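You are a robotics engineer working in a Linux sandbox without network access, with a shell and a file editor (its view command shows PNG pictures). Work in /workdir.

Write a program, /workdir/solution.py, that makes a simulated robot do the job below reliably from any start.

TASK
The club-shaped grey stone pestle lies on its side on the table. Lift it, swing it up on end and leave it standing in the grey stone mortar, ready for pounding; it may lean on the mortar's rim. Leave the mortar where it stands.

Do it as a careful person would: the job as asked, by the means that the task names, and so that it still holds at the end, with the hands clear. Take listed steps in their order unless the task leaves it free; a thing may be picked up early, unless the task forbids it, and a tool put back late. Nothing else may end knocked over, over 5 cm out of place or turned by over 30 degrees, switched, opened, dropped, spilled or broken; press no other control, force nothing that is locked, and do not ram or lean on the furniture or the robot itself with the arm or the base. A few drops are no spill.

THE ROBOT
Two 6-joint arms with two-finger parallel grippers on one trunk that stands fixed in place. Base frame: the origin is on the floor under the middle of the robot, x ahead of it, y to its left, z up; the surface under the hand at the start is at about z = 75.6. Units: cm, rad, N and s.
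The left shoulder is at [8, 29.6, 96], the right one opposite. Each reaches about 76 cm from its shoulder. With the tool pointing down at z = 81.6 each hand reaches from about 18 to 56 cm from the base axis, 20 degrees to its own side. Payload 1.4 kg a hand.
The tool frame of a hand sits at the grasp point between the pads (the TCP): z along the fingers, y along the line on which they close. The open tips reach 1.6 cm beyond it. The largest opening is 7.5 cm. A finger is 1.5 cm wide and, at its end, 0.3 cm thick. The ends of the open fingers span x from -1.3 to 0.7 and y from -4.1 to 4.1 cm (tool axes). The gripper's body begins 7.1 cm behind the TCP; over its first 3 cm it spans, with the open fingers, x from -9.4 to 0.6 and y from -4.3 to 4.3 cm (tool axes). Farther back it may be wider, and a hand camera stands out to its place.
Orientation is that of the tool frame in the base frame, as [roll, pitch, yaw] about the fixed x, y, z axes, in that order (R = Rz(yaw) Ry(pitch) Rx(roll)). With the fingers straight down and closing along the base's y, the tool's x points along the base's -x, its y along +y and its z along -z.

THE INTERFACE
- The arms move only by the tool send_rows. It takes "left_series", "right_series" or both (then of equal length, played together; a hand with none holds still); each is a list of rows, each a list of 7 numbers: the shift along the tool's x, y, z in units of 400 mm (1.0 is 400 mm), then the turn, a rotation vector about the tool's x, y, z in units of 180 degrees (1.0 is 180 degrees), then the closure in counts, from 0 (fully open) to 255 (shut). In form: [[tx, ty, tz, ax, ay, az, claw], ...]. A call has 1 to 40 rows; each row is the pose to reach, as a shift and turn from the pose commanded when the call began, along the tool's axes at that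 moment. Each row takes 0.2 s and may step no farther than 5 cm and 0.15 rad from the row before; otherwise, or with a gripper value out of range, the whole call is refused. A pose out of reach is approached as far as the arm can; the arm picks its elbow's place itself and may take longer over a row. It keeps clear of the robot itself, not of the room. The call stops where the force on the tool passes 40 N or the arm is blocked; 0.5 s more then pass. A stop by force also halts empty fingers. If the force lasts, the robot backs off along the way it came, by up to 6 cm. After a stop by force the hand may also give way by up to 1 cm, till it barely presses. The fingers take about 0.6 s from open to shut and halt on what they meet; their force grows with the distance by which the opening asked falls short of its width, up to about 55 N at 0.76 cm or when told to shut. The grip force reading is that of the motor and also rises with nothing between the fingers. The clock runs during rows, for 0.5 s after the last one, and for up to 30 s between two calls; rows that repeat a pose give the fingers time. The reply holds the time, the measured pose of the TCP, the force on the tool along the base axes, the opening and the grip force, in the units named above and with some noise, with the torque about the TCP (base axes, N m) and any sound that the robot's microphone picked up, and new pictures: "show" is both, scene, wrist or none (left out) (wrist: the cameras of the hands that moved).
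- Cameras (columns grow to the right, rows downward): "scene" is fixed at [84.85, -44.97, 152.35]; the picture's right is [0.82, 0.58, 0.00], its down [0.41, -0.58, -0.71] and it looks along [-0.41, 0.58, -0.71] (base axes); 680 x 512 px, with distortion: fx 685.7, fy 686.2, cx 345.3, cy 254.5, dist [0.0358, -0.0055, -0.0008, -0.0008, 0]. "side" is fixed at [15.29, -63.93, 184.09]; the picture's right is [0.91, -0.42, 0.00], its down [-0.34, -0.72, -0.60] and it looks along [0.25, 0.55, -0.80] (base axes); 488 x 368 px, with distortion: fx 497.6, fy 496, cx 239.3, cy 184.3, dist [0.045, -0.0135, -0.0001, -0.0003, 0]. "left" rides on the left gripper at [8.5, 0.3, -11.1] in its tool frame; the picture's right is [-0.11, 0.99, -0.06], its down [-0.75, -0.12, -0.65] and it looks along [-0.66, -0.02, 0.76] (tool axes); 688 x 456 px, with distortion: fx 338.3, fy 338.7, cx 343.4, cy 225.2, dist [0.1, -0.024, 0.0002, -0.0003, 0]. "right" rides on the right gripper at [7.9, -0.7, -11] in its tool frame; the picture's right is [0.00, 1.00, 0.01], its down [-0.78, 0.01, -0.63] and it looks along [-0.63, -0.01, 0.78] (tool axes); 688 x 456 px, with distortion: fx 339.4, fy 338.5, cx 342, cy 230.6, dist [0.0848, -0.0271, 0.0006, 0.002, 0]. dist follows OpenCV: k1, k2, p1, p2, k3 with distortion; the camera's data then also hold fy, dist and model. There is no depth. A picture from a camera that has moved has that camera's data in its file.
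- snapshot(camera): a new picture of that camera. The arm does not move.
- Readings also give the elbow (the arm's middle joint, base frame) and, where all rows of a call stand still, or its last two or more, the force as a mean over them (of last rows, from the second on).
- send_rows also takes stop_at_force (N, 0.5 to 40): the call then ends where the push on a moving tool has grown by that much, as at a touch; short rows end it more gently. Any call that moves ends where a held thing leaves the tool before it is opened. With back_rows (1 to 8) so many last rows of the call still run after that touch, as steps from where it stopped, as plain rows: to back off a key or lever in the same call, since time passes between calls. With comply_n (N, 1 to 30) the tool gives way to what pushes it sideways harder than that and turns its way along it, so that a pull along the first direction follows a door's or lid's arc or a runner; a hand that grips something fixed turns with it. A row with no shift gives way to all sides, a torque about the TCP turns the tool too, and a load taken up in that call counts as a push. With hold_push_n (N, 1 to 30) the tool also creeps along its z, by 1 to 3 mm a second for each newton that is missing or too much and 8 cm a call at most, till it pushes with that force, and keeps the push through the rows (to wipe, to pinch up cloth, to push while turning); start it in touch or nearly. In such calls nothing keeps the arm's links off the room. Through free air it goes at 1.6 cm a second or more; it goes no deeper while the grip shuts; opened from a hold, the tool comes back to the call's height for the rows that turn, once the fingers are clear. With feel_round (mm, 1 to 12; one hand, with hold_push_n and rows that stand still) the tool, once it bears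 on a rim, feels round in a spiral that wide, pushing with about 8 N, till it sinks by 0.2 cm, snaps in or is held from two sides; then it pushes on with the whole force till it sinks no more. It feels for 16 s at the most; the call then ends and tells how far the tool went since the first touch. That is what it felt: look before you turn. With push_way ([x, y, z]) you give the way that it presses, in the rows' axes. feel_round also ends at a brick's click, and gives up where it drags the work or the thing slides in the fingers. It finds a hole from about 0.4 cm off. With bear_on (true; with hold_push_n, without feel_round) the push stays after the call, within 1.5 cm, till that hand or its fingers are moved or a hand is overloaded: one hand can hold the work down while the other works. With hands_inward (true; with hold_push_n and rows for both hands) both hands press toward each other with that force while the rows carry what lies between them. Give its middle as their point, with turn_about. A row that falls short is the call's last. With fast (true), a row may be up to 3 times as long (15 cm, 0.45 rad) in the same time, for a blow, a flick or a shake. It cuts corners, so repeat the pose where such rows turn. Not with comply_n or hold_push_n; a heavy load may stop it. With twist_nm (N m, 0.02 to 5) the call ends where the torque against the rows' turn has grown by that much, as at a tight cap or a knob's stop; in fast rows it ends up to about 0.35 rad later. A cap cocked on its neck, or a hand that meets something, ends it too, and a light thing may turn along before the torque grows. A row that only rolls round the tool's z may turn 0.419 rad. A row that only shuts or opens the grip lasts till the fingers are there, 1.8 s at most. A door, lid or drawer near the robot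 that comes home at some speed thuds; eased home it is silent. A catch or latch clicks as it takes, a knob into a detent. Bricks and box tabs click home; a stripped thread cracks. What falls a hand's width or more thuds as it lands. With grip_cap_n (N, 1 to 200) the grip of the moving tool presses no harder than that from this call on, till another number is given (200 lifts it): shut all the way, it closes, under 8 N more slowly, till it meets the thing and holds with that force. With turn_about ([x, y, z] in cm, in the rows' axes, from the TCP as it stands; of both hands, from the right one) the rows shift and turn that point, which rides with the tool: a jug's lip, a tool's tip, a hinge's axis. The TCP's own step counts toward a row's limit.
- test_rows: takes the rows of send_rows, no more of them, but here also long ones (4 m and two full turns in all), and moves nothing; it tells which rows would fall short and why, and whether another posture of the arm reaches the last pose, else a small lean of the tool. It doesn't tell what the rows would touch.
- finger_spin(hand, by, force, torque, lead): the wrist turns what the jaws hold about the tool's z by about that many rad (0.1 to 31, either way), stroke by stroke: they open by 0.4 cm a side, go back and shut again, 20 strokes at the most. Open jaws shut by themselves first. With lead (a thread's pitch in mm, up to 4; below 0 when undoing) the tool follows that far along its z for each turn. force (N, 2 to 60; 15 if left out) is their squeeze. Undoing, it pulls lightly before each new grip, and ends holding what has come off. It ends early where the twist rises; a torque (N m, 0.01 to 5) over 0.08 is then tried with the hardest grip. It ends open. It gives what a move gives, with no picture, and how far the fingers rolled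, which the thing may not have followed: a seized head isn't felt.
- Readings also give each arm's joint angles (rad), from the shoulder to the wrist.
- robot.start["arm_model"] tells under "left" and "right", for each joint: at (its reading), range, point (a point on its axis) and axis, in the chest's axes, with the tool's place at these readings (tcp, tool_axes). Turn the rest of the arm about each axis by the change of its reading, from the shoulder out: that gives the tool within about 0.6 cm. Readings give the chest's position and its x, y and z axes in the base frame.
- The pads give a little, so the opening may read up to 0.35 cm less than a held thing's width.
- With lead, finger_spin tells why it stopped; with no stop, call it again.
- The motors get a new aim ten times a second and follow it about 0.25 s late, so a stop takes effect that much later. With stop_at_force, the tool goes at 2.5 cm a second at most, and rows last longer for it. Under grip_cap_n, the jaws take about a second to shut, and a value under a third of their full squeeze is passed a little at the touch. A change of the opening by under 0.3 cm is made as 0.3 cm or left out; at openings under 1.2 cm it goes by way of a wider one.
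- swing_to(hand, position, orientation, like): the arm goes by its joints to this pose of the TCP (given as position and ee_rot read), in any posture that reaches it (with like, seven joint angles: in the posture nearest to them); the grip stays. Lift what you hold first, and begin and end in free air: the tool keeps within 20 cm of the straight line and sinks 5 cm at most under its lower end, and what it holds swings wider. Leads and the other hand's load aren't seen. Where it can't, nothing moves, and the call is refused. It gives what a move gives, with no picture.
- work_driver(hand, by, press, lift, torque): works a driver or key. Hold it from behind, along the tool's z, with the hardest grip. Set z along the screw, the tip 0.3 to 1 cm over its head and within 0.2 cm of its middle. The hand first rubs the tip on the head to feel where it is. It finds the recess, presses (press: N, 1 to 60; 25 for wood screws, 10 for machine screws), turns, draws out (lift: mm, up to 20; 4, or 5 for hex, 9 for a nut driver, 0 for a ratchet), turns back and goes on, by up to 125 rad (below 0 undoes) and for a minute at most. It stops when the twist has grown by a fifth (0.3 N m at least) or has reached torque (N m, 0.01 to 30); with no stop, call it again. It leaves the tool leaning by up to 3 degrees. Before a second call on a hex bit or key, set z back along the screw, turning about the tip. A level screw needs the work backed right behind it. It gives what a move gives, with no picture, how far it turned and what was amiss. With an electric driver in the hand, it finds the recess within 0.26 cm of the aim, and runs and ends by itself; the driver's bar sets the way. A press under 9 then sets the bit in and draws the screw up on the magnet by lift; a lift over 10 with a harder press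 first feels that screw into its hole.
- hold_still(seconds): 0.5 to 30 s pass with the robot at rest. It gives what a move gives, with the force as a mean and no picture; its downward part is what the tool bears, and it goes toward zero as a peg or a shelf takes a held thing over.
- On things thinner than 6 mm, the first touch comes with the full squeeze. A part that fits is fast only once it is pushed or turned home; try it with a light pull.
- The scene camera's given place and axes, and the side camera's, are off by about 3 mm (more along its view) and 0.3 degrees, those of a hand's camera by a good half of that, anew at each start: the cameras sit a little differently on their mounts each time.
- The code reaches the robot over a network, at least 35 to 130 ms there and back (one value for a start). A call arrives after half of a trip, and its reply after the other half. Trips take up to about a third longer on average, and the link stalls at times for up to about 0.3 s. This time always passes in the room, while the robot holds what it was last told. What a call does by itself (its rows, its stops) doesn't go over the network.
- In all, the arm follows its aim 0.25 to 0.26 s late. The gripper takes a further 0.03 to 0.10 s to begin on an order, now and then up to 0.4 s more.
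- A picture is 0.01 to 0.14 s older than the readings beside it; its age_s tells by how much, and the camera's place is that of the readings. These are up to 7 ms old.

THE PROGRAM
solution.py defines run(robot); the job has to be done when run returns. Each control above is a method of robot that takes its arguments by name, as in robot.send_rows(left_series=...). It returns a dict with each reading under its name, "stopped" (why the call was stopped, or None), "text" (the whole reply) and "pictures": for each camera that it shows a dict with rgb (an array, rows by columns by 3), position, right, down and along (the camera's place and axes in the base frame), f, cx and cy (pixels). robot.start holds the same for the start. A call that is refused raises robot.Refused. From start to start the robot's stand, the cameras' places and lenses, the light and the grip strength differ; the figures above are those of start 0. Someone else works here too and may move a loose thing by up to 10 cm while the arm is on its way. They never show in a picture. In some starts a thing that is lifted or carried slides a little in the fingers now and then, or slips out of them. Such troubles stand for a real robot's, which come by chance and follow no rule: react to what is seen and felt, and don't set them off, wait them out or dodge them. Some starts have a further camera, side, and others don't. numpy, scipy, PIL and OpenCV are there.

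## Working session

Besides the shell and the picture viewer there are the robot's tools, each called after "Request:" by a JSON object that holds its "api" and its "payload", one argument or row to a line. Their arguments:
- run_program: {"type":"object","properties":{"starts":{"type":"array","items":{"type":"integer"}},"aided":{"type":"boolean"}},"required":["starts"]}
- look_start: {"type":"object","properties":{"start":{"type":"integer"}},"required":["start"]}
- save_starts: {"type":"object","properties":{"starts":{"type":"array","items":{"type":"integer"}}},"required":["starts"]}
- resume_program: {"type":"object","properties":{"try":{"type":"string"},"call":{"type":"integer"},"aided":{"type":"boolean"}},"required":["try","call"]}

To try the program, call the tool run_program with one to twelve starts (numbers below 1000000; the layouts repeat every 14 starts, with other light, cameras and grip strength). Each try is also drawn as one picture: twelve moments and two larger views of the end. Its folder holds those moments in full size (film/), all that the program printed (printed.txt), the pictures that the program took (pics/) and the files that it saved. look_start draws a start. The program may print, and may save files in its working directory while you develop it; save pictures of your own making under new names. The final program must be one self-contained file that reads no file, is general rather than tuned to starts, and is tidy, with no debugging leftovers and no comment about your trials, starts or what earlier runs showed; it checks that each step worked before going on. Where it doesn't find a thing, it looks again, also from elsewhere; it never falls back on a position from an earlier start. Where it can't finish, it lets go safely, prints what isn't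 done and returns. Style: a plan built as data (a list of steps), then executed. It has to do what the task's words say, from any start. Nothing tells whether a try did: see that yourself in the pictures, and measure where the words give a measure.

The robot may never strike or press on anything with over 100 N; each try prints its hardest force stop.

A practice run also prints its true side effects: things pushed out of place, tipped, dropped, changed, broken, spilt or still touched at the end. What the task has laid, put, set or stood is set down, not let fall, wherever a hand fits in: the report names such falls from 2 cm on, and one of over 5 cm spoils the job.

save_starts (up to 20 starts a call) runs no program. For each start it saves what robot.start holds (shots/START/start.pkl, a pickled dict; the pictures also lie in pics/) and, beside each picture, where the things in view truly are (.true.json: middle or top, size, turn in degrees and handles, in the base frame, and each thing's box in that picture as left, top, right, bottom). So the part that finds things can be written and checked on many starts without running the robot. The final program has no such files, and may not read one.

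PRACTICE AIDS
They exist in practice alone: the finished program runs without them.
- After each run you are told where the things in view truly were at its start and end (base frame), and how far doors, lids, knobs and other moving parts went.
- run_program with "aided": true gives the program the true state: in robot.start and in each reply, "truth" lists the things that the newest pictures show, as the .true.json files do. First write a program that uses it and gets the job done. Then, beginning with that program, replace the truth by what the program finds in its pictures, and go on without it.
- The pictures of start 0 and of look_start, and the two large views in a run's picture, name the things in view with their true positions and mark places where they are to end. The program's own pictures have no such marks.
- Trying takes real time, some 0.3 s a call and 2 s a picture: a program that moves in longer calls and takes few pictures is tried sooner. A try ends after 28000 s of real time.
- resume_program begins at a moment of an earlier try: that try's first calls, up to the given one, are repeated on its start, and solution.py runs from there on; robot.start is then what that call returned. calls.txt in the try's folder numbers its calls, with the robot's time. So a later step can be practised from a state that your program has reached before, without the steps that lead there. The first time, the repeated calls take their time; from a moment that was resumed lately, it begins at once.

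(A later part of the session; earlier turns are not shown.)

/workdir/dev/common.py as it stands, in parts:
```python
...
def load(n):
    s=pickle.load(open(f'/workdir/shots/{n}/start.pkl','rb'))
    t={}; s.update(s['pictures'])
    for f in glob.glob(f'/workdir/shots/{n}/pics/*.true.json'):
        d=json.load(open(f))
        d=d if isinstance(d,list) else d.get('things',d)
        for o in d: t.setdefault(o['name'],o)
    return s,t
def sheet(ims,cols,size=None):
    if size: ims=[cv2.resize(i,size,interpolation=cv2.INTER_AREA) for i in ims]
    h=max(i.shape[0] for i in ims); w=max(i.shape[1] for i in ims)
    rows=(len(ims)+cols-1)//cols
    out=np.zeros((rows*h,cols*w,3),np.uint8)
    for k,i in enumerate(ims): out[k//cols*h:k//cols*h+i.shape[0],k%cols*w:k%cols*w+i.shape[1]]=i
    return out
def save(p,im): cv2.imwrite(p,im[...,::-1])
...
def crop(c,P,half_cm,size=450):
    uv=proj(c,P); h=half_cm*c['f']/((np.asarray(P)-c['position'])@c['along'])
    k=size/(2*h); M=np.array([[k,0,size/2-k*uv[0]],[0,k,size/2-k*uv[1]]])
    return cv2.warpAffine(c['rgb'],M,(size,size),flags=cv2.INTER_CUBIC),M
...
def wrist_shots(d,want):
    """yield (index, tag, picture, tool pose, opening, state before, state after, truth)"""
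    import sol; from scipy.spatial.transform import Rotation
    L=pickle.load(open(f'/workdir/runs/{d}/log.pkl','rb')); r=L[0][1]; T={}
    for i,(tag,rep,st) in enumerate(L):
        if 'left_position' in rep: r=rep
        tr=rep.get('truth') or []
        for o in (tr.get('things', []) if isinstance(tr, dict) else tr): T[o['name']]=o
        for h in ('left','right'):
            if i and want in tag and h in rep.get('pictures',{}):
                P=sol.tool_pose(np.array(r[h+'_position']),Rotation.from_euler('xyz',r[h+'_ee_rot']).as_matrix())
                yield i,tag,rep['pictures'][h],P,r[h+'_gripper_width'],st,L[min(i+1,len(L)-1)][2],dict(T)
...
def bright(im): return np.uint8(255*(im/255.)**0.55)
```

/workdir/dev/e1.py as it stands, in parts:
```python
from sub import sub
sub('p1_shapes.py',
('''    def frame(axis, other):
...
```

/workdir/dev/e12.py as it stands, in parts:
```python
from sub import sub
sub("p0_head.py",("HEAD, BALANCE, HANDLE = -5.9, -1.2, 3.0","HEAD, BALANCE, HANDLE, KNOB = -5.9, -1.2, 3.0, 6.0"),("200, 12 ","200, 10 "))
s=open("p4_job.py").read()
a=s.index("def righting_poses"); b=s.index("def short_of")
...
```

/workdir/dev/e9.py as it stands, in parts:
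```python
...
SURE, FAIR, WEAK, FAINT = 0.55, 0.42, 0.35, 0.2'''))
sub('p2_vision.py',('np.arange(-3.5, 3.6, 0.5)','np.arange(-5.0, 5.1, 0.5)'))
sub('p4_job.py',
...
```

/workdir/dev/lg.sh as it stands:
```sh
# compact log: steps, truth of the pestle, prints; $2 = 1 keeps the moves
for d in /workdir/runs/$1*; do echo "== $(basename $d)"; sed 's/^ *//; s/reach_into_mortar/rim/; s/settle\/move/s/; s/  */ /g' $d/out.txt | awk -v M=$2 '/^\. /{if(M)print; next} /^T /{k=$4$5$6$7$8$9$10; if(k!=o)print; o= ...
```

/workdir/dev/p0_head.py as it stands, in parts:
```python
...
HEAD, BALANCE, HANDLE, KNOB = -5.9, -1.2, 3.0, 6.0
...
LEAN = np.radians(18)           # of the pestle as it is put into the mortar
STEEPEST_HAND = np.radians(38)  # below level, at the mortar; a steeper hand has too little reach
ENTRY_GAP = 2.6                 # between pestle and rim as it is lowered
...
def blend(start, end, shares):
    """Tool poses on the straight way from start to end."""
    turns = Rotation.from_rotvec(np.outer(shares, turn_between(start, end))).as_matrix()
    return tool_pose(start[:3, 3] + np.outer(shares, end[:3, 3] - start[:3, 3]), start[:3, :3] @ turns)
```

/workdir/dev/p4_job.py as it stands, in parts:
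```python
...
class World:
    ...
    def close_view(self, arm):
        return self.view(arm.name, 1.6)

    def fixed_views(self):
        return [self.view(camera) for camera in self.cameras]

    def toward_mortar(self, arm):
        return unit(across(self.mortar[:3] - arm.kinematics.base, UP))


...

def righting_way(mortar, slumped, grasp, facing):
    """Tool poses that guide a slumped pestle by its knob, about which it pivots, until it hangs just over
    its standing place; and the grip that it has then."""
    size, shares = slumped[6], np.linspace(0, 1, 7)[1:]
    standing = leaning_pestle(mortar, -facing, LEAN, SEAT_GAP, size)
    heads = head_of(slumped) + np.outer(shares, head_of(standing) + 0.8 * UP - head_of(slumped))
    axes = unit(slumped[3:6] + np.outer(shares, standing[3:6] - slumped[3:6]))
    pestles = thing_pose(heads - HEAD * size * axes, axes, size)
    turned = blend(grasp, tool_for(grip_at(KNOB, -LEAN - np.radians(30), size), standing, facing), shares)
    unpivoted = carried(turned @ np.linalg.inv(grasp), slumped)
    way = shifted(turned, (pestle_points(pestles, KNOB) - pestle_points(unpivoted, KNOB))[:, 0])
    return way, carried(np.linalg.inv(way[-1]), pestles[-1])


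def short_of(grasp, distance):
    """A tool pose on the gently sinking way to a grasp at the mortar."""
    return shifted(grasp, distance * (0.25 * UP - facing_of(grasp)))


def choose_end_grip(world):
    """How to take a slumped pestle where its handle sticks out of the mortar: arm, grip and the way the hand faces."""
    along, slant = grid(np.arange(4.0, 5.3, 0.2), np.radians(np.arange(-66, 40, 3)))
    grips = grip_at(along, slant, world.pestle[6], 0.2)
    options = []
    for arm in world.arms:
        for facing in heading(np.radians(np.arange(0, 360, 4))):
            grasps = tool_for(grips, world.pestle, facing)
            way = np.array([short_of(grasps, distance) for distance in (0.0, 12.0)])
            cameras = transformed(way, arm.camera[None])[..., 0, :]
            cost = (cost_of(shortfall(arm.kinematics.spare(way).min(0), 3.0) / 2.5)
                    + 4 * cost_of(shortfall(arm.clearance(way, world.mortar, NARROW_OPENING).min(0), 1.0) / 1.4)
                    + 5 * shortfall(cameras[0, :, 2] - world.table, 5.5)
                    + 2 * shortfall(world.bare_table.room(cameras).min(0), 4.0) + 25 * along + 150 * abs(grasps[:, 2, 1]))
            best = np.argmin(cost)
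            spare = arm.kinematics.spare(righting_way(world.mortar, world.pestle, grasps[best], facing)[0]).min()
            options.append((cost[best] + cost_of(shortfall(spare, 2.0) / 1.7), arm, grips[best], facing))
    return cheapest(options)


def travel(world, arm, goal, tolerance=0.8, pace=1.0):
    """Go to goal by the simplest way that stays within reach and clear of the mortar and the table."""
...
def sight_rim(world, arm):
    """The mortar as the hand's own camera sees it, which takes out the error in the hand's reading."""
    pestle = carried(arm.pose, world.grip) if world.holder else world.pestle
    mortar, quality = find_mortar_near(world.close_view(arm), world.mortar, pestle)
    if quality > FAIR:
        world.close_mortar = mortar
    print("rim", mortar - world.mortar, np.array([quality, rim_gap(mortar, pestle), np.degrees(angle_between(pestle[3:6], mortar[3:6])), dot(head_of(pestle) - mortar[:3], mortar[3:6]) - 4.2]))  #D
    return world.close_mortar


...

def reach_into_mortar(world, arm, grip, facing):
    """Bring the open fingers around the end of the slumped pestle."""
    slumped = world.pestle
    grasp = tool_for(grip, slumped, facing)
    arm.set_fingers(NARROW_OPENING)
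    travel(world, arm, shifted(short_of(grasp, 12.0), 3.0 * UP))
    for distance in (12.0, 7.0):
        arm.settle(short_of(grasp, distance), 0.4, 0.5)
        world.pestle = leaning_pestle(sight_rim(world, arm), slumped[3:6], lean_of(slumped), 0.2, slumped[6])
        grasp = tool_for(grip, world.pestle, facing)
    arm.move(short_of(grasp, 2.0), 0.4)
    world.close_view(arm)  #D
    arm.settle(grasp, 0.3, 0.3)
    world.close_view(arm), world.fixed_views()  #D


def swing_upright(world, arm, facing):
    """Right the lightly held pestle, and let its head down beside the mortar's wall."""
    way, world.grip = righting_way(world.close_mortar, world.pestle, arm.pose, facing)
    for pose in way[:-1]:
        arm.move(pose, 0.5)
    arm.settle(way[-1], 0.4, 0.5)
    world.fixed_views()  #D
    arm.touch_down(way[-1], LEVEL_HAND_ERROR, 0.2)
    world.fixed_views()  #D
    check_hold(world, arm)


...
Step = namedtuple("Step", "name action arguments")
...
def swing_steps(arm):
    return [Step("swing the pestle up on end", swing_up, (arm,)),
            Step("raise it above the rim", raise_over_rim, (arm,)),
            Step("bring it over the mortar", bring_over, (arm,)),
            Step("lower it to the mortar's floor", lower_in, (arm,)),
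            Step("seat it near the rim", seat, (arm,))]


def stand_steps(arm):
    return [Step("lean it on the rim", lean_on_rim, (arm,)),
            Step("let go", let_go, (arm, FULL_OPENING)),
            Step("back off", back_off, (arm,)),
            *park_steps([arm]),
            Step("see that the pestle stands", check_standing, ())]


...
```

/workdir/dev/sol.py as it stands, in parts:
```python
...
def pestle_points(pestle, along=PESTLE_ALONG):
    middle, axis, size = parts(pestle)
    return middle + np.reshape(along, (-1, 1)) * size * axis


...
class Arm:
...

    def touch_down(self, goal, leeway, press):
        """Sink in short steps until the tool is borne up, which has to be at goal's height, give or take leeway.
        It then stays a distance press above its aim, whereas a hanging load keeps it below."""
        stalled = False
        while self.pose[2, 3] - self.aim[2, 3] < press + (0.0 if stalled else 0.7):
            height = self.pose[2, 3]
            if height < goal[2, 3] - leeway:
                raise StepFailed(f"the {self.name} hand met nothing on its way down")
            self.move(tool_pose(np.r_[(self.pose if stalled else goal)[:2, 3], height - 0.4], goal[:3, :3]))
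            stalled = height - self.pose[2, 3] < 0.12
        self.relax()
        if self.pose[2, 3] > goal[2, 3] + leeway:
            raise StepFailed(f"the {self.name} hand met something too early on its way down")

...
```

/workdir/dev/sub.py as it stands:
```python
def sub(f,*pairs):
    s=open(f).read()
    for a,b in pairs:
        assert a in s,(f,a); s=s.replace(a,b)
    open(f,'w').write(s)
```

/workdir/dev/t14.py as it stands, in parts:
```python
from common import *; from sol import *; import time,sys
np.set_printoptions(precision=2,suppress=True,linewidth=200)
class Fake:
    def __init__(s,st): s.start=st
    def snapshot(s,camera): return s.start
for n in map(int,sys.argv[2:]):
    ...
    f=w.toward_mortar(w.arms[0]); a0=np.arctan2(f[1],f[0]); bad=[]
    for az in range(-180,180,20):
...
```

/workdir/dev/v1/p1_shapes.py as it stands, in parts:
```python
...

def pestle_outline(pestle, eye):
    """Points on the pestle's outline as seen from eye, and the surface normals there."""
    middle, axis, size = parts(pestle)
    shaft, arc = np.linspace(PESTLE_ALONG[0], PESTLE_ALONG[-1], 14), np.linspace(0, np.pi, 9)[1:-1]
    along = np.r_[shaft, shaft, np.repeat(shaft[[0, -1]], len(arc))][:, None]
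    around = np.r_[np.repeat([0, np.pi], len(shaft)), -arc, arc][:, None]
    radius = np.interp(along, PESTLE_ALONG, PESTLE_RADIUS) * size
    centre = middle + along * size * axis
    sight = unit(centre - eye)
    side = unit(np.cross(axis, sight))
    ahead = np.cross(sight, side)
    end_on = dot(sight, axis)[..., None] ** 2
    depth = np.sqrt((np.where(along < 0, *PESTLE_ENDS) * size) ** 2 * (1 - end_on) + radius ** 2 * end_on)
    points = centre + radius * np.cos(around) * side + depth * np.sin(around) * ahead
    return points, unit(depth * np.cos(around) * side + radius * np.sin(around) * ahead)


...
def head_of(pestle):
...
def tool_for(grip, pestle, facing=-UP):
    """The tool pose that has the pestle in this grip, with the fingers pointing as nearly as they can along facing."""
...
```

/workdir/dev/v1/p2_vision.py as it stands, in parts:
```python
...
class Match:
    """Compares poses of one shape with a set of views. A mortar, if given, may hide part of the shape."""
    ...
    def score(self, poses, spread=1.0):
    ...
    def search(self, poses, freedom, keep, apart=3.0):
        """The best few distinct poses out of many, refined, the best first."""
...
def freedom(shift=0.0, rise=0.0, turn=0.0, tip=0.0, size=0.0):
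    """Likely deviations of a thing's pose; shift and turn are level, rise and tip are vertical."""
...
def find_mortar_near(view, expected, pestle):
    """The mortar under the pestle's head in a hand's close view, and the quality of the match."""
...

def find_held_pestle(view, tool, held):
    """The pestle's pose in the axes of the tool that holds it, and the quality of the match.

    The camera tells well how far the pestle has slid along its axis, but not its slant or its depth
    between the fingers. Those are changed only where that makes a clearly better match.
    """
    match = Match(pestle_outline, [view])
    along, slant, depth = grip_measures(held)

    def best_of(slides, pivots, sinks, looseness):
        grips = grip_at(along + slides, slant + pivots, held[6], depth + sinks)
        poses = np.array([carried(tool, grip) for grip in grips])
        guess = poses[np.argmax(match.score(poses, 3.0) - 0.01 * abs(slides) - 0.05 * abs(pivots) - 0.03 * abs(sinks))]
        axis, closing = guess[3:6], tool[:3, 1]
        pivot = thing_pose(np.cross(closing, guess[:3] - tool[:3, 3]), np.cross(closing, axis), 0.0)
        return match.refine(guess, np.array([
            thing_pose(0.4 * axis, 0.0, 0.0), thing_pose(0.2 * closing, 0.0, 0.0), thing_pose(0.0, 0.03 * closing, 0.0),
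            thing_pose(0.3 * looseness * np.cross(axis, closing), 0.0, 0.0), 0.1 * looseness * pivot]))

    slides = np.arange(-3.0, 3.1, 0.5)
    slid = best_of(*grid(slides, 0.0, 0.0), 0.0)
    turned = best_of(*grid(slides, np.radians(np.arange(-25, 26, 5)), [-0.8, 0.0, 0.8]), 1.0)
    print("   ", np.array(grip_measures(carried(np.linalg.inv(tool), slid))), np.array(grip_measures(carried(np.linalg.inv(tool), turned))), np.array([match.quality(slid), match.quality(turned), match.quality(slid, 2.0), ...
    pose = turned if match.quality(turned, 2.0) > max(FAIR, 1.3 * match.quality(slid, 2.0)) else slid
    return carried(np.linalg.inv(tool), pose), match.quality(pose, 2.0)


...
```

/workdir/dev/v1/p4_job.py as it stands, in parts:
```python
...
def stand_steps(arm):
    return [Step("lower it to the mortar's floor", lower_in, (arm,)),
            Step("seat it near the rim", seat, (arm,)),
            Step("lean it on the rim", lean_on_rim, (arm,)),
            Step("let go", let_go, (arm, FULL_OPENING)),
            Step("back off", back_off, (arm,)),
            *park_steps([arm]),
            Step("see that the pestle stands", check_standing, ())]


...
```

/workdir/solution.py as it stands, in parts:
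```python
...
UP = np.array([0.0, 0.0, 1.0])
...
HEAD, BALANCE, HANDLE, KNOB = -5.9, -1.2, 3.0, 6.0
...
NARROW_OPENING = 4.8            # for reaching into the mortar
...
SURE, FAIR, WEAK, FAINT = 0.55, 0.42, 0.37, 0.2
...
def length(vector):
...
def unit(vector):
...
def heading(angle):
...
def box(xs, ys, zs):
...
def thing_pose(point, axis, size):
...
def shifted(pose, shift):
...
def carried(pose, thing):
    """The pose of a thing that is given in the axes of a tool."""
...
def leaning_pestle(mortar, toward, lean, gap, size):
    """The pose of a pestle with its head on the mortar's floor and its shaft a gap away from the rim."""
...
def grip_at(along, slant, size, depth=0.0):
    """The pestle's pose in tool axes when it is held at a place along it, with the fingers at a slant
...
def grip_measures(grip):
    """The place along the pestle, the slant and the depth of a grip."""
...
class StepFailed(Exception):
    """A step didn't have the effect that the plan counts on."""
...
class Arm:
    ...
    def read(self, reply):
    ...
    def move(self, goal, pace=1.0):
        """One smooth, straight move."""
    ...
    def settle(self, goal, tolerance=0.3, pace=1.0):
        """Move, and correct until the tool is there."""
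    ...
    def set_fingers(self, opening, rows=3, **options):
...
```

```bash
cd /workdir/dev; export OMP_NUM_THREADS=1 OPENBLAS_NUM_THREADS=1
cat > e13.py <<'EOF'
from sub import sub
sub("p1_shapes.py",
 ('''def pestle_outline(pestle, eye):
    """Points on the pestle's outline as seen from eye, and the surface normals there."""''',
  '''def pestle_outline(pestle, eye, start=HEAD):
    """Points on the pestle's outline as seen from eye, from start to the handle's end, and the normals there."""'''),
 ('''len(arc))][:, None]
    around = np.r_[np.repeat([0, np.pi], len(shaft)), -arc, arc][:, None]
''','''len(arc))]
    around = np.r_[np.repeat([0, np.pi], len(shaft)), -arc, arc]
    along, around = along[along >= start, None], around[along >= start, None]
'''))
sub("p2_vision.py",("def find_held_pestle",'''def find_handle_near(view, expected):
    """The slumped pestle in a hand's close view, which shows only its handle, and the quality of the match."""
    match = Match(lambda pestle, eye: pestle_outline(pestle, eye, HANDLE), [view])
    shifts = np.arange(-2.4, 2.5, 0.3)
    poses = thing_pose(expected[:3] + box(shifts, shifts, shifts), expected[3:6], expected[6])
    found = match.search(poses, freedom(0.3, 0.3), 12, 0.6)
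    pose = max(found, key=lambda pose: match.score(pose) - 0.02 * length(pose[:3] - expected[:3]) ** 2)
    return pose, match.quality(pose)


def find_held_pestle'''))
s=open("p4_job.py").read()
a=s.index("def reach_into_mortar"); b=s.index("def swing_upright")
s=s[:a]+'''def reach_into_mortar(world, arm, grip, facing):
    """Bring the open fingers around the end of the slumped pestle."""
    expected, grasp = world.pestle, tool_for(grip, world.pestle, facing)
    arm.set_fingers(NARROW_OPENING)
    travel(world, arm, shifted(short_of(grasp, 12.0), 3.0 * UP))
    for distance in (12.0, 8.0):
        arm.settle(short_of(grasp, distance), 0.4, 0.5)
        pestle, quality = find_handle_near(world.close_view(arm), world.pestle)
        print("handle", pestle[:3] - expected[:3], np.array([quality]))  #D
        if quality > WEAK:
            world.pestle, grasp = pestle, tool_for(grip, pestle, facing)
    if world.pestle is expected:
        raise StepFailed("the pestle's handle isn't where it was seen")
    world.close_mortar = world.mortar + (world.pestle - expected)
    arm.move(short_of(grasp, 2.0), 0.4)
    arm.settle(grasp, 0.3, 0.3)
    world.close_view(arm), world.fixed_views()  #D


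'''+s[b:]
open("p4_job.py","w").write(s)
sub("p4_job.py",('''    pestle = carried(arm.pose, world.grip) if world.holder else world.pestle
    mortar, quality = find_mortar_near(world.close_view(arm), world.mortar, pestle)
''','''    pestle = carried(arm.pose, world.grip)  #D
    mortar, quality = find_mortar_near(world.close_view(arm), world.mortar, carried(arm.pose, world.grip))
'''))
EOF
python e13.py
cat > h4.py <<'EOF'

# ---- let the pestle slump once, in a direction that differs between starts
_seat, _lean, _n = seat, lean_on_rim, [0]
def seat(world, arm):
    if _n[0]: return _seat(world, arm)
    az = np.random.default_rng(int(world.robot.start['pictures']['scene']['f'] * 100)).uniform(-np.pi, np.pi)
    f = world.toward_mortar(arm); to = heading(np.arctan2(f[1], f[0]) + az); print('slump toward', round(np.degrees(az)))
    p = carried(arm.pose, world.grip); axis = unit(UP + 0.25 * to)
    goal = tool_for(world.grip, thing_pose(head_of(p) + 0.3 * UP - HEAD * axis, axis, p[6]), f)
    arm.move(goal, 0.5); arm.move(goal, 0.5)
def lean_on_rim(world, arm):
    if _n[0]: _lean(world, arm)
    _n[0] += 1
ROUNDS = 7
EOF
sh mk.sh; cat h4.py >> ../solution.py; python t14.py q 2
```

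```text
2 bad []
```

Request:
{"api": "run_program", "payload": {
  "starts": [101,102,104,105,106,107,108,109,110,111],
  "aided": true
}}

```text
start 101: the program ran to its end; ended at 186 s after 110 calls; force stops 0; side effects: none; picture: runs/025_start101/film.png
truly, at the start (base frame, cm): pestle middle [61.2, -0.6, 77.3], turned -94.0 degrees; stone mortar middle [60.3, -17.2, 80.0], turned -76.0 degrees
truly, at the end (base frame, cm): pestle middle [56.6, -15.6, 84.9], turned 165.0 degrees; stone mortar middle [60.3, -17.2, 80.0], turned -76.0 degrees; spring roll middle [60.2, -36.6, 77.3], turned -108.0 degrees

start 102: the program ran to its end; ended at 181 s after 113 calls; force stops 0; side effects: none; picture: runs/025_start102/film.png
truly, at the start (base frame, cm): pestle middle [60.3, 6.7, 78.0], turned -87.0 degrees; stone mortar middle [60.7, -8.7, 80.7], turned -90.0 degrees; spring roll middle [68.3, -35.4, 78.0], turned -51.0 degrees; spring roll middle [71.9, -34.5, 78.0], turned -44.0 degrees; dinner plate middle [72.2, -32.7, 77.3], turned -46.0 degrees; spring roll middle [73.0, -31.3, 78.0], turned -47.0 degrees; garlic clove middle [71.9, -17.8, 76.7], turned -56.0 degrees; spring roll middle [76.1, -29.9, 78.0], turned -40.0 degrees; mango chunk middle [78.6, 15.3, 78.2], turned 161.0 degrees; small speckled bowl middle [80.1, 14.8, 78.9], turned -79.0 degrees
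truly, at the end (base frame, cm): pestle middle [64.6, -9.9, 86.0], turned -117.0 degrees; stone mortar middle [60.7, -8.7, 80.7], turned -90.0 degrees

start 104: the program ran to its end; ended at 332 s after 204 calls; force stops 0; side effects: none; picture: runs/025_start104/film.png
truly, at the start (base frame, cm): pestle middle [62.4, 17.7, 77.3], turned -85.0 degrees; stone mortar middle [62.8, 1.3, 80.0], turned -82.0 degrees; spring roll middle [74.9, -26.8, 77.3], turned -37.0 degrees; spring roll middle [78.2, -25.1, 77.3], turned -30.0 degrees; dinner plate middle [78.1, -23.2, 76.6], turned -32.0 degrees; spring roll wrapper middle [73.1, -51.7, 77.3], its own corners [[63.4, -44.6, 77.3], [66.0, -61.4, 77.3], [82.8, -58.8, 77.3], [80.2, -42.0, 77.3]], 100% lying open; spring roll middle [78.6, -21.7, 77.3], turned -33.0 degrees; rolling board middle [73.1, -51.7, 76.5], turned -85.0 degrees; garlic clove middle [74.7, -6.5, 76.0], turned -54.0 degrees; spring roll middle [81.2, -19.6, 77.3], turned -26.0 degrees
truly, at the end (base frame, cm): pestle middle [58.8, 2.2, 85.3], turned -102.0 degrees; stone mortar middle [62.8, 1.3, 80.0], turned -82.0 degrees

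start 105: the program ran to its end; ended at 193 s after 117 calls; force stops 0; side effects: none; picture: runs/025_start105/film.png
truly, at the start (base frame, cm): pestle middle [62.6, 10.4, 76.8], turned -85.0 degrees; stone mortar middle [64.9, -5.6, 79.5], turned -78.0 degrees
truly, at the end (base frame, cm): pestle middle [62.1, -2.8, 84.7], turned 132.0 degrees; stone mortar middle [64.9, -5.6, 79.5], turned -78.0 degrees

start 106: the program ran to its end; ended at 526 s after 324 calls; force stops 0; side effects: none; picture: runs/025_start106/film.png
truly, at the start (base frame, cm): pestle middle [63.2, 17.1, 78.5], turned -83.0 degrees; stone mortar middle [65.9, 0.1, 81.2], turned -85.0 degrees; spring roll middle [79.6, -20.0, 78.5], turned -137.0 degrees; spring roll middle [78.9, -16.3, 78.5], turned -144.0 degrees; spring roll wrapper middle [76.3, -51.8, 78.5], its own corners [[66.4, -45.1, 78.5], [69.6, -61.8, 78.5], [86.3, -58.6, 78.5], [83.1, -41.9, 78.5]], 100% lying open; rolling board middle [76.3, -51.8, 77.6], turned -83.0 degrees; dinner plate middle [81.4, -20.3, 77.8], turned -139.0 degrees; garlic clove middle [76.3, -6.6, 77.2], turned -52.0 degrees
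truly, at the end (base frame, cm): pestle middle [63.1, 3.1, 86.5], turned 145.0 degrees; stone mortar middle [65.9, 0.1, 81.2], turned -85.0 degrees

start 107: the program ran to its end; ended at 576 s after 312 calls; force stops 0; side effects: none; picture: runs/025_start107/film.png
truly, at the start (base frame, cm): pestle middle [63.8, 13.3, 77.9], turned -86.0 degrees; stone mortar middle [65.6, -2.2, 80.7], turned -90.0 degrees; spring roll middle [66.3, -23.6, 78.0], turned -136.0 degrees; spring roll middle [67.4, -27.1, 78.0], turned -129.0 degrees; dinner plate middle [69.3, -27.3, 77.3], turned -131.0 degrees; spring roll middle [70.7, -28.0, 78.0], turned -132.0 degrees; spring roll middle [72.3, -30.9, 78.0], turned -125.0 degrees; garlic clove middle [75.5, -11.0, 76.7], turned -55.0 degrees; spring roll wrapper middle [73.0, -56.2, 78.0], its own corners [[63.5, -48.9, 78.0], [65.7, -65.8, 78.0], [82.6, -63.5, 78.0], [80.3, -46.6, 78.0]], 100% lying open; rolling board middle [73.0, -56.2, 77.1], turned -86.0 degrees
truly, at the end (base frame, cm): pestle middle [63.6, 1.4, 86.0], turned 156.0 degrees; stone mortar middle [65.6, -2.2, 80.7], turned -90.0 degrees

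start 108: the program ran to its end; ended at 494 s after 313 calls; force stops 0; side effects: none; picture: runs/025_start108/film.png
truly, at the start (base frame, cm): pestle middle [58.4, 5.7, 78.5], turned -94.0 degrees; stone mortar middle [56.8, -9.4, 81.2], turned -95.0 degrees; spring roll middle [62.5, -39.5, 78.5], turned -66.0 degrees; spring roll middle [66.2, -39.6, 78.5], turned -59.0 degrees; dinner plate middle [67.0, -37.9, 77.8], turned -61.0 degrees; spring roll middle [68.1, -36.8, 78.5], turned -62.0 degrees; garlic clove middle [66.7, -20.0, 77.2], turned -63.0 degrees; spring roll middle [71.4, -36.2, 78.5], turned -55.0 degrees; spring roll wrapper middle [58.1, -64.4, 78.3], its own corners [[49.6, -55.9, 78.3], [49.5, -72.9, 78.3], [66.5, -72.9, 78.3], [66.6, -55.9, 78.3]], 100% lying open; rolling board middle [58.1, -64.4, 77.6], turned -94.0 degrees
truly, at the end (base frame, cm): pestle middle [54.5, -6.3, 86.0], turned -157.0 degrees; stone mortar middle [56.8, -9.4, 81.2], turned -95.0 degrees; spring roll middle [62.5, -39.5, 78.5], turned -66.0 degrees

start 109: the program ran to its end; ended at 462 s after 283 calls; force stops 0; side effects: none; picture: runs/025_start109/film.png
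truly, at the start (base frame, cm): pestle middle [64.3, 6.9, 78.0], turned -88.0 degrees; stone mortar middle [65.8, -8.0, 80.7], turned -75.0 degrees; spring roll middle [65.2, -32.3, 78.0], turned -63.0 degrees; spring roll middle [68.9, -32.2, 78.0], turned -56.0 degrees; dinner plate middle [69.6, -30.5, 77.3], turned -58.0 degrees; spring roll middle [70.7, -29.4, 78.0], turned -59.0 degrees; spring roll middle [74.0, -28.6, 78.0], turned -52.0 degrees; garlic clove middle [75.5, -17.7, 76.7], turned -57.0 degrees; mango chunk middle [81.1, 18.4, 78.2], turned 127.0 degrees
truly, at the end (base frame, cm): pestle middle [62.9, -5.0, 85.8], turned 21.0 degrees; stone mortar middle [65.8, -8.0, 80.7], turned -75.0 degrees

start 110: the program ran to its end; ended at 197 s after 118 calls; force stops 0; side effects: none; picture: runs/025_start110/film.png
truly, at the start (base frame, cm): pestle middle [64.0, 13.9, 77.8], turned -88.0 degrees; stone mortar middle [66.0, -2.4, 80.6], turned -90.0 degrees; spring roll middle [65.2, -21.5, 77.9], turned -121.0 degrees; spring roll middle [67.3, -24.6, 77.9], turned -114.0 degrees; dinner plate middle [69.1, -24.3, 77.2], turned -116.0 degrees; spring roll middle [70.7, -24.6, 77.9], turned -117.0 degrees; spring roll middle [73.1, -27.0, 77.9], turned -110.0 degrees; spring roll wrapper middle [71.3, -55.9, 77.8], its own corners [[62.0, -48.3, 77.8], [63.7, -65.2, 77.8], [80.7, -63.4, 77.8], [78.9, -46.5, 77.8]], 100% lying open; garlic clove middle [75.0, -10.8, 76.6], turned -57.0 degrees; rolling board middle [71.3, -55.9, 77.0], turned -88.0 degrees
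truly, at the end (base frame, cm): pestle middle [69.3, 0.1, 85.6], turned -60.0 degrees; stone mortar middle [66.0, -2.4, 80.6], turned -90.0 degrees

start 111: the program ran to its end; ended at 432 s after 268 calls; force stops 0; side effects: none; picture: runs/025_start111/film.png
truly, at the start (base frame, cm): pestle middle [64.9, 14.0, 77.1], turned -87.0 degrees; stone mortar middle [67.2, -1.7, 79.8], turned -89.0 degrees; spring roll middle [65.8, -24.8, 77.1], turned -118.0 degrees; spring roll middle [68.0, -27.8, 77.1], turned -111.0 degrees; dinner plate middle [69.8, -27.4, 76.4], turned -113.0 degrees; spring roll middle [71.3, -27.6, 77.1], turned -114.0 degrees; spring roll middle [73.8, -29.9, 77.1], turned -107.0 degrees; garlic clove middle [76.1, -10.6, 75.8], turned -57.0 degrees; spring roll wrapper middle [72.7, -55.7, 77.1], its own corners [[63.3, -48.2, 77.1], [65.3, -65.1, 77.1], [82.2, -63.2, 77.1], [80.2, -46.3, 77.1]], 100% lying open; rolling board middle [72.7, -55.7, 76.2], turned -87.0 degrees
truly, at the end (base frame, cm): pestle middle [65.6, 1.9, 84.5], turned -136.0 degrees; stone mortar middle [67.2, -1.7, 79.8], turned -89.0 degrees
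```

```bash
cd /workdir/dev; cat > sl.sh <<'EOF'
# summary of provoked slumps
for d in /workdir/runs/$1_*; do echo "== $(basename $d)"; sed 's/  */ /g' $d/out.txt | sed -n '/^slump toward/,$p' | awk '/^[a-z]+ (the|it|go|off|that|over|for)/{step=$0} /^ T /{T=$4$5$6$7$8} /^That/{print "  [" step "] " substr($0,18,75) " " T; next} /^end grip/{print " " substr($0,9,44)} /^(Done|Not done|Traceback|.*Error)/{print substr($0,1,10) " " T}'; grep -E "^      T" $d/out.txt | sed -n '1p;$p' | awk '{printf "%s%s%s ",$9,$10,$11} END{print ""}'; done
EOF
sh sl.sh 025
```

```text
== 025_start101
Done: the  [[56.6,-15.6,84.9],165.0,32]
[60.3,-17.2,80.0] [60.3,-17.2,80.0] 
== 025_start102
Done: the  [[64.6,-9.9,86.0],-117.0,23]
[60.7,-8.7,80.7] [60.7,-8.7,80.7] 
== 025_start104
  [see that the pestle stands]  the pestle doesn't stand in the mortar [[65.0,0.7,83.6],-101.0,52]
  left [4. 0.58 0.2 ] [ 0.98 -0.21 0. ] [65.0
  [swing it upright]  stopped in row 6 (left hand): the held thing left the tool; the commanded  [[65.0,0.7,83.6],-101.0,52]
  left [4. 0.58 0.2 ] [ 0.98 -0.21 0. ] [65.1
  [lean it on the rim]  stopped in row 3 (left hand): the held thing left the tool; the commanded  [[59.8,1.8,85.7],-104.0,10]
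Done: the  [[58.8,2.2,85.3],-102.0,22]
[62.8,1.3,80.0] [62.8,1.3,80.0] 
== 025_start105
Done: the  [[62.1,-2.8,84.7],132.0,26]
[64.9,-5.6,79.5] [64.9,-5.6,79.5] 
== 025_start106
  [see that the pestle stands]  the pestle doesn't stand in the mortar [[63.8,1.5,84.9],160.0,51]
  left [ 5. -1.1 0.2] [ 0.67 -0.74 0. ] [63.4
  [see that the pestle stands]  the pestle doesn't stand in the mortar [[64.3,1.8,84.8],161.0,52]
  left [ 5. -1.1 0.2] [ 0.67 -0.74 0. ] [63.9
  [see that the pestle stands]  the pestle doesn't stand in the mortar [[64.3,1.9,84.8],161.0,52]
  left [ 5. -1.1 0.2] [ 0.67 -0.74 0. ] [64.0
  [swing it upright]  stopped in row 5 (left hand): the held thing left the tool; the commanded  [[64.3,1.9,84.8],161.0,52]
  left [ 5.2 -1.15 0.2 ] [ 0.67 -0.74 0. ] [6
  [swing it upright]  stopped in row 4 (left hand): the held thing left the tool; the commanded  [[64.2,1.7,84.8],161.0,52]
Done: the  [[63.1,3.1,86.5],145.0,21]
[65.9,0.1,81.2] [65.9,0.1,81.2] 
== 025_start107
  [see that the pestle stands]  the pestle doesn't stand in the mortar [[67.8,-2.9,84.3],74.0,52]
  right [4.2 0.16 0.2 ] [ 1. -0.07 0. ] [68.0
  [lean it on the rim]  stopped in row 4 (right hand): the held thing left the tool; the commanded [[62.5,-1.6,86.3],54.0,12]
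  left [ 4.8 -1.1 0.2] [ 0.37 -0.93 0. ] [64.
  [swing it upright]  stopped in row 5 (left hand): the held thing left the tool; the commanded  [[65.2,0.1,84.3],153.0,52]
  left [ 4.8 -1.1 0.2] [ 0.44 -0.9 0. ] [64.2
  [swing it upright]  stopped in row 4 (left hand): the held thing left the tool; the commanded  [[64.6,-0.1,84.2],143.0,52]
  left [ 4.6 -1.1 0.2] [ 0.44 -0.9 0. ] [63.8
  [swing it upright]  stopped in row 3 (left hand): the held thing left the tool; the commanded  [[64.2,-0.2,84.3],154.0,52]
Not done:  [[64.2,-0.2,84.3],154.0,52]
[65.6,-2.2,80.7] [65.6,-2.2,80.7] 
== 025_start108
  [see that the pestle stands]  the pestle doesn't stand in the mortar [[58.4,-11.1,84.8],-142.0,52]
  left [4. 0.58 0.2 ] [ 0.62 -0.79 0. ] [ 58.
  [lean it on the rim]  stopped in row 4 (left hand): the held thing left the tool; the commanded  [[54.4,-6.5,86.7],-143.0,15]
  left [ 4. -1.15 0.2 ] [ 0.62 -0.79 0. ] [53
  [lean it on the rim]  the pestle doesn't come to the rim [[56.2,-8.3,86.5],-149.0,20]
  left [ 4. -1.15 0.2 ] [ 0.62 -0.79 0. ] [54
  [lean it on the rim]  the pestle doesn't come to the rim [[55.7,-7.2,86.8],-153.0,12]
Done: the  [[54.5,-6.3,86.0],-157.0,35]
[56.8,-9.4,81.2] [56.8,-9.4,81.2] 
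== 025_start109
  [see that the pestle stands]  the pestle doesn't stand in the mortar [[62.4,-6.2,85.4],3.0,36]
  left [ 4. -0.73 0.2 ] [ 0.94 -0.34 0. ] [62
  [see that the pestle stands]  the pestle doesn't stand in the mortar [[62.5,-6.4,85.2],20.0,41]
  left [ 4. -0.94 0.2 ] [ 0.88 -0.47 0. ] [62
  [see that the pestle stands]  the pestle doesn't stand in the mortar [[63.6,-6.3,84.5],31.0,49]
  left [ 4. -1.05 0.2 ] [ 0.85 -0.53 0. ] [63
  [swing it upright]  stopped in row 4 (left hand): the held thing left the tool; the commanded  [[63.6,-6.2,84.5],32.0,49]
Done: the  [[62.9,-5.0,85.8],21.0,28]
[65.8,-8.0,80.7] [65.8,-8.0,80.7] 
== 025_start110
Done: the  [[69.3,0.1,85.6],-60.0,31]
[66.0,-2.4,80.6] [66.0,-2.4,80.6] 
== 025_start111
  [see that the pestle stands]  the pestle doesn't stand in the mortar [[65.6,1.8,84.5],-131.0,37]
  left [ 4. -1.15 0.2 ] [ 0.5 -0.87 0. ] [65.
  [see that the pestle stands]  the pestle doesn't stand in the mortar [[65.8,0.8,83.7],-142.0,49]
  left [ 4.2 -1.05 0.2 ] [ 0.5 -0.87 0. ] [65
Done: the  [[65.6,1.9,84.5],-136.0,36]
[67.2,-1.7,79.8] [67.2,-1.7,79.8] 
```

```bash
cd /workdir/dev; export OMP_NUM_THREADS=1 OPENBLAS_NUM_THREADS=1; sh lg.sh 025_start106 1 | sed -n '/^end grip/,$p' | sed 's/swing_upright/su/; s/touch_down/td/; s/lead //' | grep -v "let_go\|survey\|park" | awk '/lean_on_rim/{n++; if(n%3!=1)next} {print}' | head -64 | cut -c1-110
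```

```text
end grip left [ 5. -1.1 0.2] [ 0.67 -0.74 0. ] [63.44 1.78 84.77 -0.5 0.6 0.62 0.98]
reach for the slumped pestle
. 144 rim/set_fingers 244.1 l [22.19, 31.31, 95.64] [-0.3 0.15 0.01] F [0.6, -1.3, 0.1] 4.85 
. 145 rim/travel/s 249.1 l [52.57, 14.26, 93.8] [ 0.07 -0.32 -0.11] F [-5.5, 0.9, 2.9] 4.85 
. 146 rim/s 250.8 l [53.11, 13.72, 90.85] [-0.09 -0.26 -0.28] F [-1.3, 0.4, 2.0] 4.85 
handle [ 0.18 -0.34 0.96] [0.91]
. 148 rim/s 253.1 l [55.66, 10.5, 90.84] [ 0.02 -0.3 -0.49] F [-2.8, 0.9, 1.2] 4.85 
handle [ 0.21 -0.49 0.99] [0.89]
. 150 rim/move 256.1 l [59.82, 5.76, 89.29] [-0.02 -0.26 -0.6 ] F [-4.1, 0.9, 1.8] 4.85 
. 151 rim/s 257.9 l [61.19, 4.27, 88.72] [-0.1 -0.22 -0.65] F [-4.1, 2.7, 1.4] 4.85 
grip it lightly
. 155 shut_fingers/set_fingers 261.3 l [61.25, 4.19, 88.69] [-0.16 -0.14 -0.62] F [-3.3, 1.3, 0.9] 2.85 
grip [ 4.87 -1.1 0.07 2.79] 2.85
swing it upright
. 156 su/move 262.6 l [61.35, 4.23, 88.76] [-0.14 -0.19 0.18] F [-0.9, 0.8, -1.8] 2.87 
. 157 su/move 264.0 l [61.26, 4.23, 88.87] [ 0.17 -0.32 1.71] F [0.1, 0.4, -5.5] 2.85 
. 158 su/move 265.6 l [61.2, 4.22, 89.49] [ 0.78 -0.59 3.38] F [-5.6, 2.0, -4.6] 2.85 
. 159 su/move 267.1 l [61.97, 3.71, 91.58] [ 0.91 -0.55 3.63] F [-2.3, 1.4, -3.8] 2.87 
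. 160 su/move 268.5 l [62.3, 3.86, 92.98] [ 1.03 -0.89 3.04] F [-7.1, 2.8, -4.0] 2.85 
. 161 su/s 270.0 l [62.8, 3.37, 93.28] [ 0.95 -0.96 2.6 ] F [-12.4, 5.2, -3.8] 2.85 
. 162 su/s 271.2 l [62.79, 3.27, 93.26] [ 0.89 -0.93 2.18] F [-1.8, 0.9, -1.8] 2.85 
. 163 su/s 272.3 l [62.82, 3.22, 93.03] [ 0.8 -0.85 1.99] F [-0.2, -0.2, -1.7] 2.85 
T 164 scene [[63.5, 2.9, 87.3], 145.0, 12] [65.9, 0.1, 81.2]
. 166 su/td/move 273.7 l [62.86, 3.21, 92.79] [ 0.67 -0.77 1.83] F [3.3, -1.1, -0.8] 2.85 
. 167 su/td/move 274.8 l [62.88, 3.22, 92.61] [ 0.51 -0.69 1.61] F [-1.4, 0.7, -1.6] 2.85 
. 168 su/td/move 276.0 l [62.86, 3.2, 92.51] [ 0.38 -0.59 1.31] F [-1.7, 1.5, -1.8] 2.85 
. 169 su/td/move 277.2 l [62.87, 3.21, 92.49] [ 0.37 -0.6 0.93] F [-0.6, 1.0, -0.3] 2.85 
. 170 su/td/move 278.3 l [62.88, 3.15, 92.48] [ 0.36 -0.54 0.54] F [-2.4, 0.9, -0.5] 2.85 
. 171 su/td/move 279.4 l [62.93, 3.06, 92.44] [ 0.31 -0.45 0.18] F [-10.4, 4.2, -0.6] 2.85 
. 172 su/td/move 280.6 l [62.99, 3.1, 92.46] [ 0.25 -0.49 -0.24] F [-0.8, -0.4, 1.7] 2.85 
. 173 su/td/relax 282.1 l [63.07, 3.23, 92.5] [-0.08 -0.13 -0.04] F [0.5, 0.5, 0.1] 2.85 
T 174 scene [[63.7, 2.7, 86.8], 145.0, 13] [65.9, 0.1, 81.2]
lean it on the rim
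rim [ 0.99 -0.79 0.99 -0.03 0. -0. 0. ] [ 0.36 0.89 17.18 0.51]
. 177 lean_on_rim/lean_on_rim 284.2 l [63.09, 3.26, 92.51] [-0.2 -0.05 -0.05] F [4.4, -2.3, 1.0] 2.85 
. 180 lean_on_rim/lean_on_rim 288.3 l [62.95, 3.47, 92.48] [-0.36 0.07 -0.02] F [6.3, -2.4, 0.6] 2.85 
. 183 lean_on_rim/lean_on_rim 292.3 l [62.7, 3.7, 92.37] [-0.41 0.18 0.09] F [5.4, -3.4, 0.0] 2.83 
. 186 lean_on_rim/lean_on_rim 296.4 l [62.29, 4.15, 92.14] [-0.31 0.06 0.32] F [5.3, -2.5, -0.4] 2.83 
. 189 lean_on_rim/lean_on_rim 300.4 l [62.13, 4.27, 92.03] [-0.45 0.28 0.43] F [7.3, -3.5, -0.4] 2.83 
. 192 lean_on_rim/lean_on_rim 304.5 l [61.62, 4.56, 91.53] [-0.24 0.32 0.93] F [6.5, -2.5, -1.1] 2.83 
. 195 lean_on_rim/lean_on_rim 308.5 l [61.26, 4.84, 91.3] [-0.18 0.37 1.16] F [7.3, -2.8, -2.6] 2.81 
. 198 lean_on_rim/lean_on_rim 312.6 l [60.9, 5.23, 91.14] [-0.12 0.32 1.32] F [7.5, -4.6, -2.5] 2.81 
let go
back off
. 204 back_off/s 324.3 l [54.89, 12.35, 95.18] [-0.3 0.14 0.28] F [4.1, -1.3, -1.0] 7.5 
see that the pestle stands
T 207 scene [[64.3, 1.8, 84.8], 161.0, 52] [65.9, 0.1, 81.2]
standing [63.88 2.02 84.76 -0.51 0.6 0.62 0.98] 0.6207654779804557
That didn't work: the pestle doesn't stand in the mortar
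find the mortar and the pestle
end grip left [ 5. -1.1 0.2] [ 0.67 -0.74 0. ] [63.9 2.01 84.91 -0.51 0.61 0.61 0.98]
reach for the slumped pestle
. 211 rim/set_fingers 343.5 l [21.91, 31.68, 95.25] [-0.2 -0.04 0.03] F [1.7, -0.7, 0.9] 5.0 
. 212 rim/travel/s 348.4 l [53.02, 14.27, 93.84] [ 0.17 -0.25 -0.05] F [-3.2, 1.4, 0.4] 5.0 
. 213 rim/s 350.2 l [53.68, 13.96, 91.06] [-0.13 -0.16 -0.35] F [-2.2, 0.8, 2.3] 5.0 
. 214 rim/s 351.3 l [53.64, 14.02, 90.9] [-0.38 -0.13 -0.49] F [-0.4, 0.2, 0.5] 5.0 
handle [ 0.27 -0.33 0.8 ] [0.9]
. 216 rim/s 353.5 l [55.94, 10.83, 90.61] [-0.01 -0.23 -0.54] F [-5.4, 1.2, 0.4] 5.0 
handle [ 0.21 -0.56 0.87] [0.89]
. 218 rim/move 356.6 l [60.31, 5.96, 89.36] [-0.1 -0.2 -0.78] F [-4.7, 2.6, 1.3] 5.0 
. 219 rim/s 358.3 l [61.6, 4.58, 88.62] [-0.16 -0.28 -0.77] F [-4.2, 3.0, 0.9] 5.0 
grip it lightly
. 223 shut_fingers/set_fingers 362.3 l [61.62, 4.63, 88.67] [-0.18 -0.33 -0.82] F [0.3, 0.2, 0.0] 2.87 
grip [ 5.07 -1.1 0.19 2.8 ] 2.87
```

```bash
cd /workdir/dev; export OMP_NUM_THREADS=1 OPENBLAS_NUM_THREADS=1; cat > at.sh <<'EOF'
# one line per righting attempt: grip, openings along the way, pose before leaning, outcome
for d in /workdir/runs/$1_*; do sed 's/  */ /g' $d/out.txt | awk -v D=${d##*start} '/^end grip/{on=1; L=D; next} !on{next} /^handle/{H=$NF} /^ T .* scene/{if(st=="r")I=$2; T=$4$5$6$8} /^reach for/{st="r"} /^grip \[/{st="g"; L=L" #"I" q"H" "substr($0,6)} /swing_upright\/(move|settle)/{s=$0; sub(/.*F \[[^\]]*\] /,"",s); split(s,a," "); L=L" "substr(a[1],1,4)} /^(let go|open the)/{if(!P)P=T} /^(That|Done)/{print L" | "P" > "T" "substr($0,1,4) substr($0,18,12); on=0; P=""}'; done
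EOF
sh at.sh 025
python - <<'EOF'
from common import *; from sol import *
from scipy.spatial.transform import Rotation
np.set_printoptions(precision=2,suppress=True,linewidth=200)
ims=[]
for d in ('025_start106','025_start107'):
    L=pickle.load(open(f'/workdir/runs/{d}/log.pkl','rb'))
    for i,(tag,rep,st) in enumerate(L):
        if 'reach_into' in tag and 'side' in rep.get('pictures',{}):
            im=bright(crop(rep['pictures']['side'],pestle_points(st['pestle'],5.)[0],7,170)[0]); cv2.putText(im,str(i-1),(4,16),0,0.5,(255,255,0),1); ims.append(im)
save('a.png',sheet(ims,9))
EOF
```

```text
104 #125 q[0.7] [3.92 0.57 0.12 2.74] 2.83 2.83 0.0 |  > [[65.0,0.7,83.6],52] That stopped in 
104 #147 q[0.61] [4.31 0.58 0.32 2.78] 2.9 2.9 2.9 2.9 2.9 2.87 2.83 2.8 2.8 2.76 2.76 |  > [[59.8,1.8,85.7],10] That stopped in 
106 #153 q[0.89] [ 4.87 -1.1 0.07 2.79] 2.85 2.87 2.85 2.85 2.87 2.85 2.85 2.85 2.85 | [[63.7,2.7,86.8],13] > [[64.3,1.8,84.8],52] That the pestle 
106 #221 q[0.89] [ 5.07 -1.1 0.19 2.8 ] 2.87 2.87 2.87 2.87 2.87 2.87 2.85 | [[63.7,2.9,86.8],13] > [[64.3,1.9,84.8],52] That the pestle 
106 #289 q[0.89] [ 4.88 -1.11 0.13 2.79] 2.83 2.83 2.83 0.0 |  > [[64.3,1.9,84.8],52] That stopped in 
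106 #311 q[0.89] [ 5.21 -1.16 0.13 2.8 ] 2.89 2.89 2.89 2.89 2.89 0.0 |  > [[64.2,1.7,84.8],52] That stopped in 
107 #191 q[0.66] [4.44 0.16 0.21 2.77] 2.78 2.76 2.76 2.76 2.76 2.76 2.53 2.51 2.48 2.48 2.42 2.39 |  > [[62.5,-1.6,86.3],12] That stopped in 
107 #242 q[0.65] [ 4.62 -1.1 0.15 2.78] 2.81 2.78 2.76 0.0 |  > [[65.2,0.1,84.3],52] That stopped in 
107 #271 q[0.7] [ 4.71 -1.1 0.2 2.8 ] 2.83 2.81 2.81 2.81 2.83 0.0 |  > [[64.6,-0.1,84.2],52] That stopped in 
107 #301 q[0.68] [ 4.43 -1.1 -0.16 2.74] 2.78 2.78 2.78 2.78 2.71 0.0 |  > [[64.2,-0.2,84.3],52] That stopped in 
108 #119 q[0.9] [4.07 0.58 0.19 2.8 ] 2.92 2.92 2.92 2.92 2.92 2.92 2.89 2.89 2.89 2.89 |  > [[54.4,-6.5,86.7],15] That stopped in 
108 #188 q[0.76] [ 3.95 -1.16 0.1 2.8 ] 2.79 2.79 2.79 2.79 2.79 2.75 2.75 |  > [[56.2,-8.3,86.5],20] That the pestle 
108 #259 q[0.78] [ 3.87 -1.16 0.28 2.78] 2.79 2.79 2.79 2.79 2.79 2.79 2.79 |  > [[55.7,-7.2,86.8],12] That the pestle 
109 #149 q[0.83] [ 3.86 -0.74 0.13 2.75] 2.79 2.79 2.79 2.75 2.71 2.71 2.68 2.68 2.66 | [[64.0,-7.1,85.9],27] > [[62.5,-6.4,85.2],41] That the pestle 
109 #212 q[0.83] [ 3.9 -0.95 0.2 2.71] 2.9 2.88 2.88 2.88 2.88 2.88 2.88 | [[64.8,-7.0,85.5],35] > [[63.6,-6.3,84.5],49] That the pestle 
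109 #269 q[0.79] [ 3.86 -1.05 0.29 2.7 ] 2.86 2.84 2.84 2.84 2.84 2.84 0.0 |  > [[63.6,-6.2,84.5],49] That stopped in 
111 #137 q[0.74] [ 3.91 -1.16 0.38 2.77] 2.76 2.76 2.76 2.76 2.76 2.76 2.76 | [[67.0,-0.3,84.5],37] > [[65.8,0.8,83.7],49] That the pestle 
111 #211 q[0.78] [ 4.17 -1.06 0.28 2.77] 2.69 2.69 2.69 2.69 2.69 2.69 2.69 | [[66.9,0.4,85.1],20] > [[65.6,1.9,84.5],36] Donestands in th
```

View /workdir/dev/a.png

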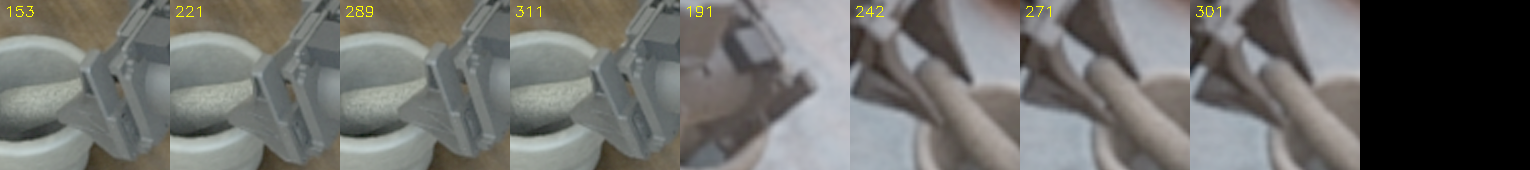

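```bash
cd /workdir/dev; export OMP_NUM_THREADS=1 OPENBLAS_NUM_THREADS=1
cat > e14.py <<'EOF'
from sub import sub
sub("p0_head.py",("200, 10 ","200, 25 "))
s=open("p4_job.py").read()
a=s.index("def righting_way"); b=s.index("def short_of")
s=s[:a]+'''def righting_way(mortar, slumped, grasp, facing):
    """Tool poses that guide a slumped pestle by its knob, about which it may pivot: first nearly upright over its
    head, then toward the hand until it hangs against the rim, just over the floor."""
    size, shares = slumped[6], np.linspace(0, 1, 5)[1:, None]
    raised = thing_pose(head_of(slumped) + 0.2 * UP, unit(slumped[3:6] + 3 * UP), size)
    standing = leaning_pestle(mortar, -facing, RESTING_LEAN, -0.3, size)
    stages = [thing_pose(head_of(slumped), slumped[3:6], size), raised,
              thing_pose(head_of(standing) + 0.7 * UP, standing[3:6], size)]
    heads = np.concatenate([start + shares * (end - start) for start, end in zip(stages, stages[1:])])
    slant = np.clip(grip_measures(carried(np.linalg.inv(grasp), slumped))[1] + RESTING_LEAN, -STEEPEST_HAND, -0.2)
    turned = blend(grasp, tool_for(grip_at(KNOB, slant - RESTING_LEAN, size), standing, facing), np.arange(1, 9) / 8)
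    unpivoted = carried(turned @ np.linalg.inv(grasp), slumped)
    return shifted(turned, (pestle_points(heads, KNOB - HEAD) - pestle_points(unpivoted, KNOB))[:, 0])


'''+s[b:]
open("p4_job.py","w").write(s)
sub("p0_head.py",("STEEPEST_HAND =","RESTING_LEAN = np.radians(23)   # the same when it rests on the rim\nSTEEPEST_HAND ="))
sub("p4_job.py",("facing)[0]","facing)"),("way, world.grip = righting_way","way = righting_way"),
 ('''            Step("seat it near the rim", seat, (arm,))]''','''            Step("seat it near the rim", seat, (arm,)),
            Step("lean it on the rim", lean_on_rim, (arm,))]'''),
 ('''    return [Step("lean it on the rim", lean_on_rim, (arm,)),
            Step("let go"''','''    return [Step("let go"'''))
EOF
python e14.py
python - <<'EOF'
from sub import sub
sub("h4.py",("UP + 0.25 * to","UP + 0.33 * to"),("head_of(p) + 0.3 * UP","head_of(p) - 1.2 * to + 0.3 * UP"),("ROUNDS = 7","ROUNDS = 6"))
EOF
sh mk.sh; cat h4.py >> ../solution.py; python t14.py q 2 8 10
```

```text
2 bad []
8 bad []
10 bad []
```

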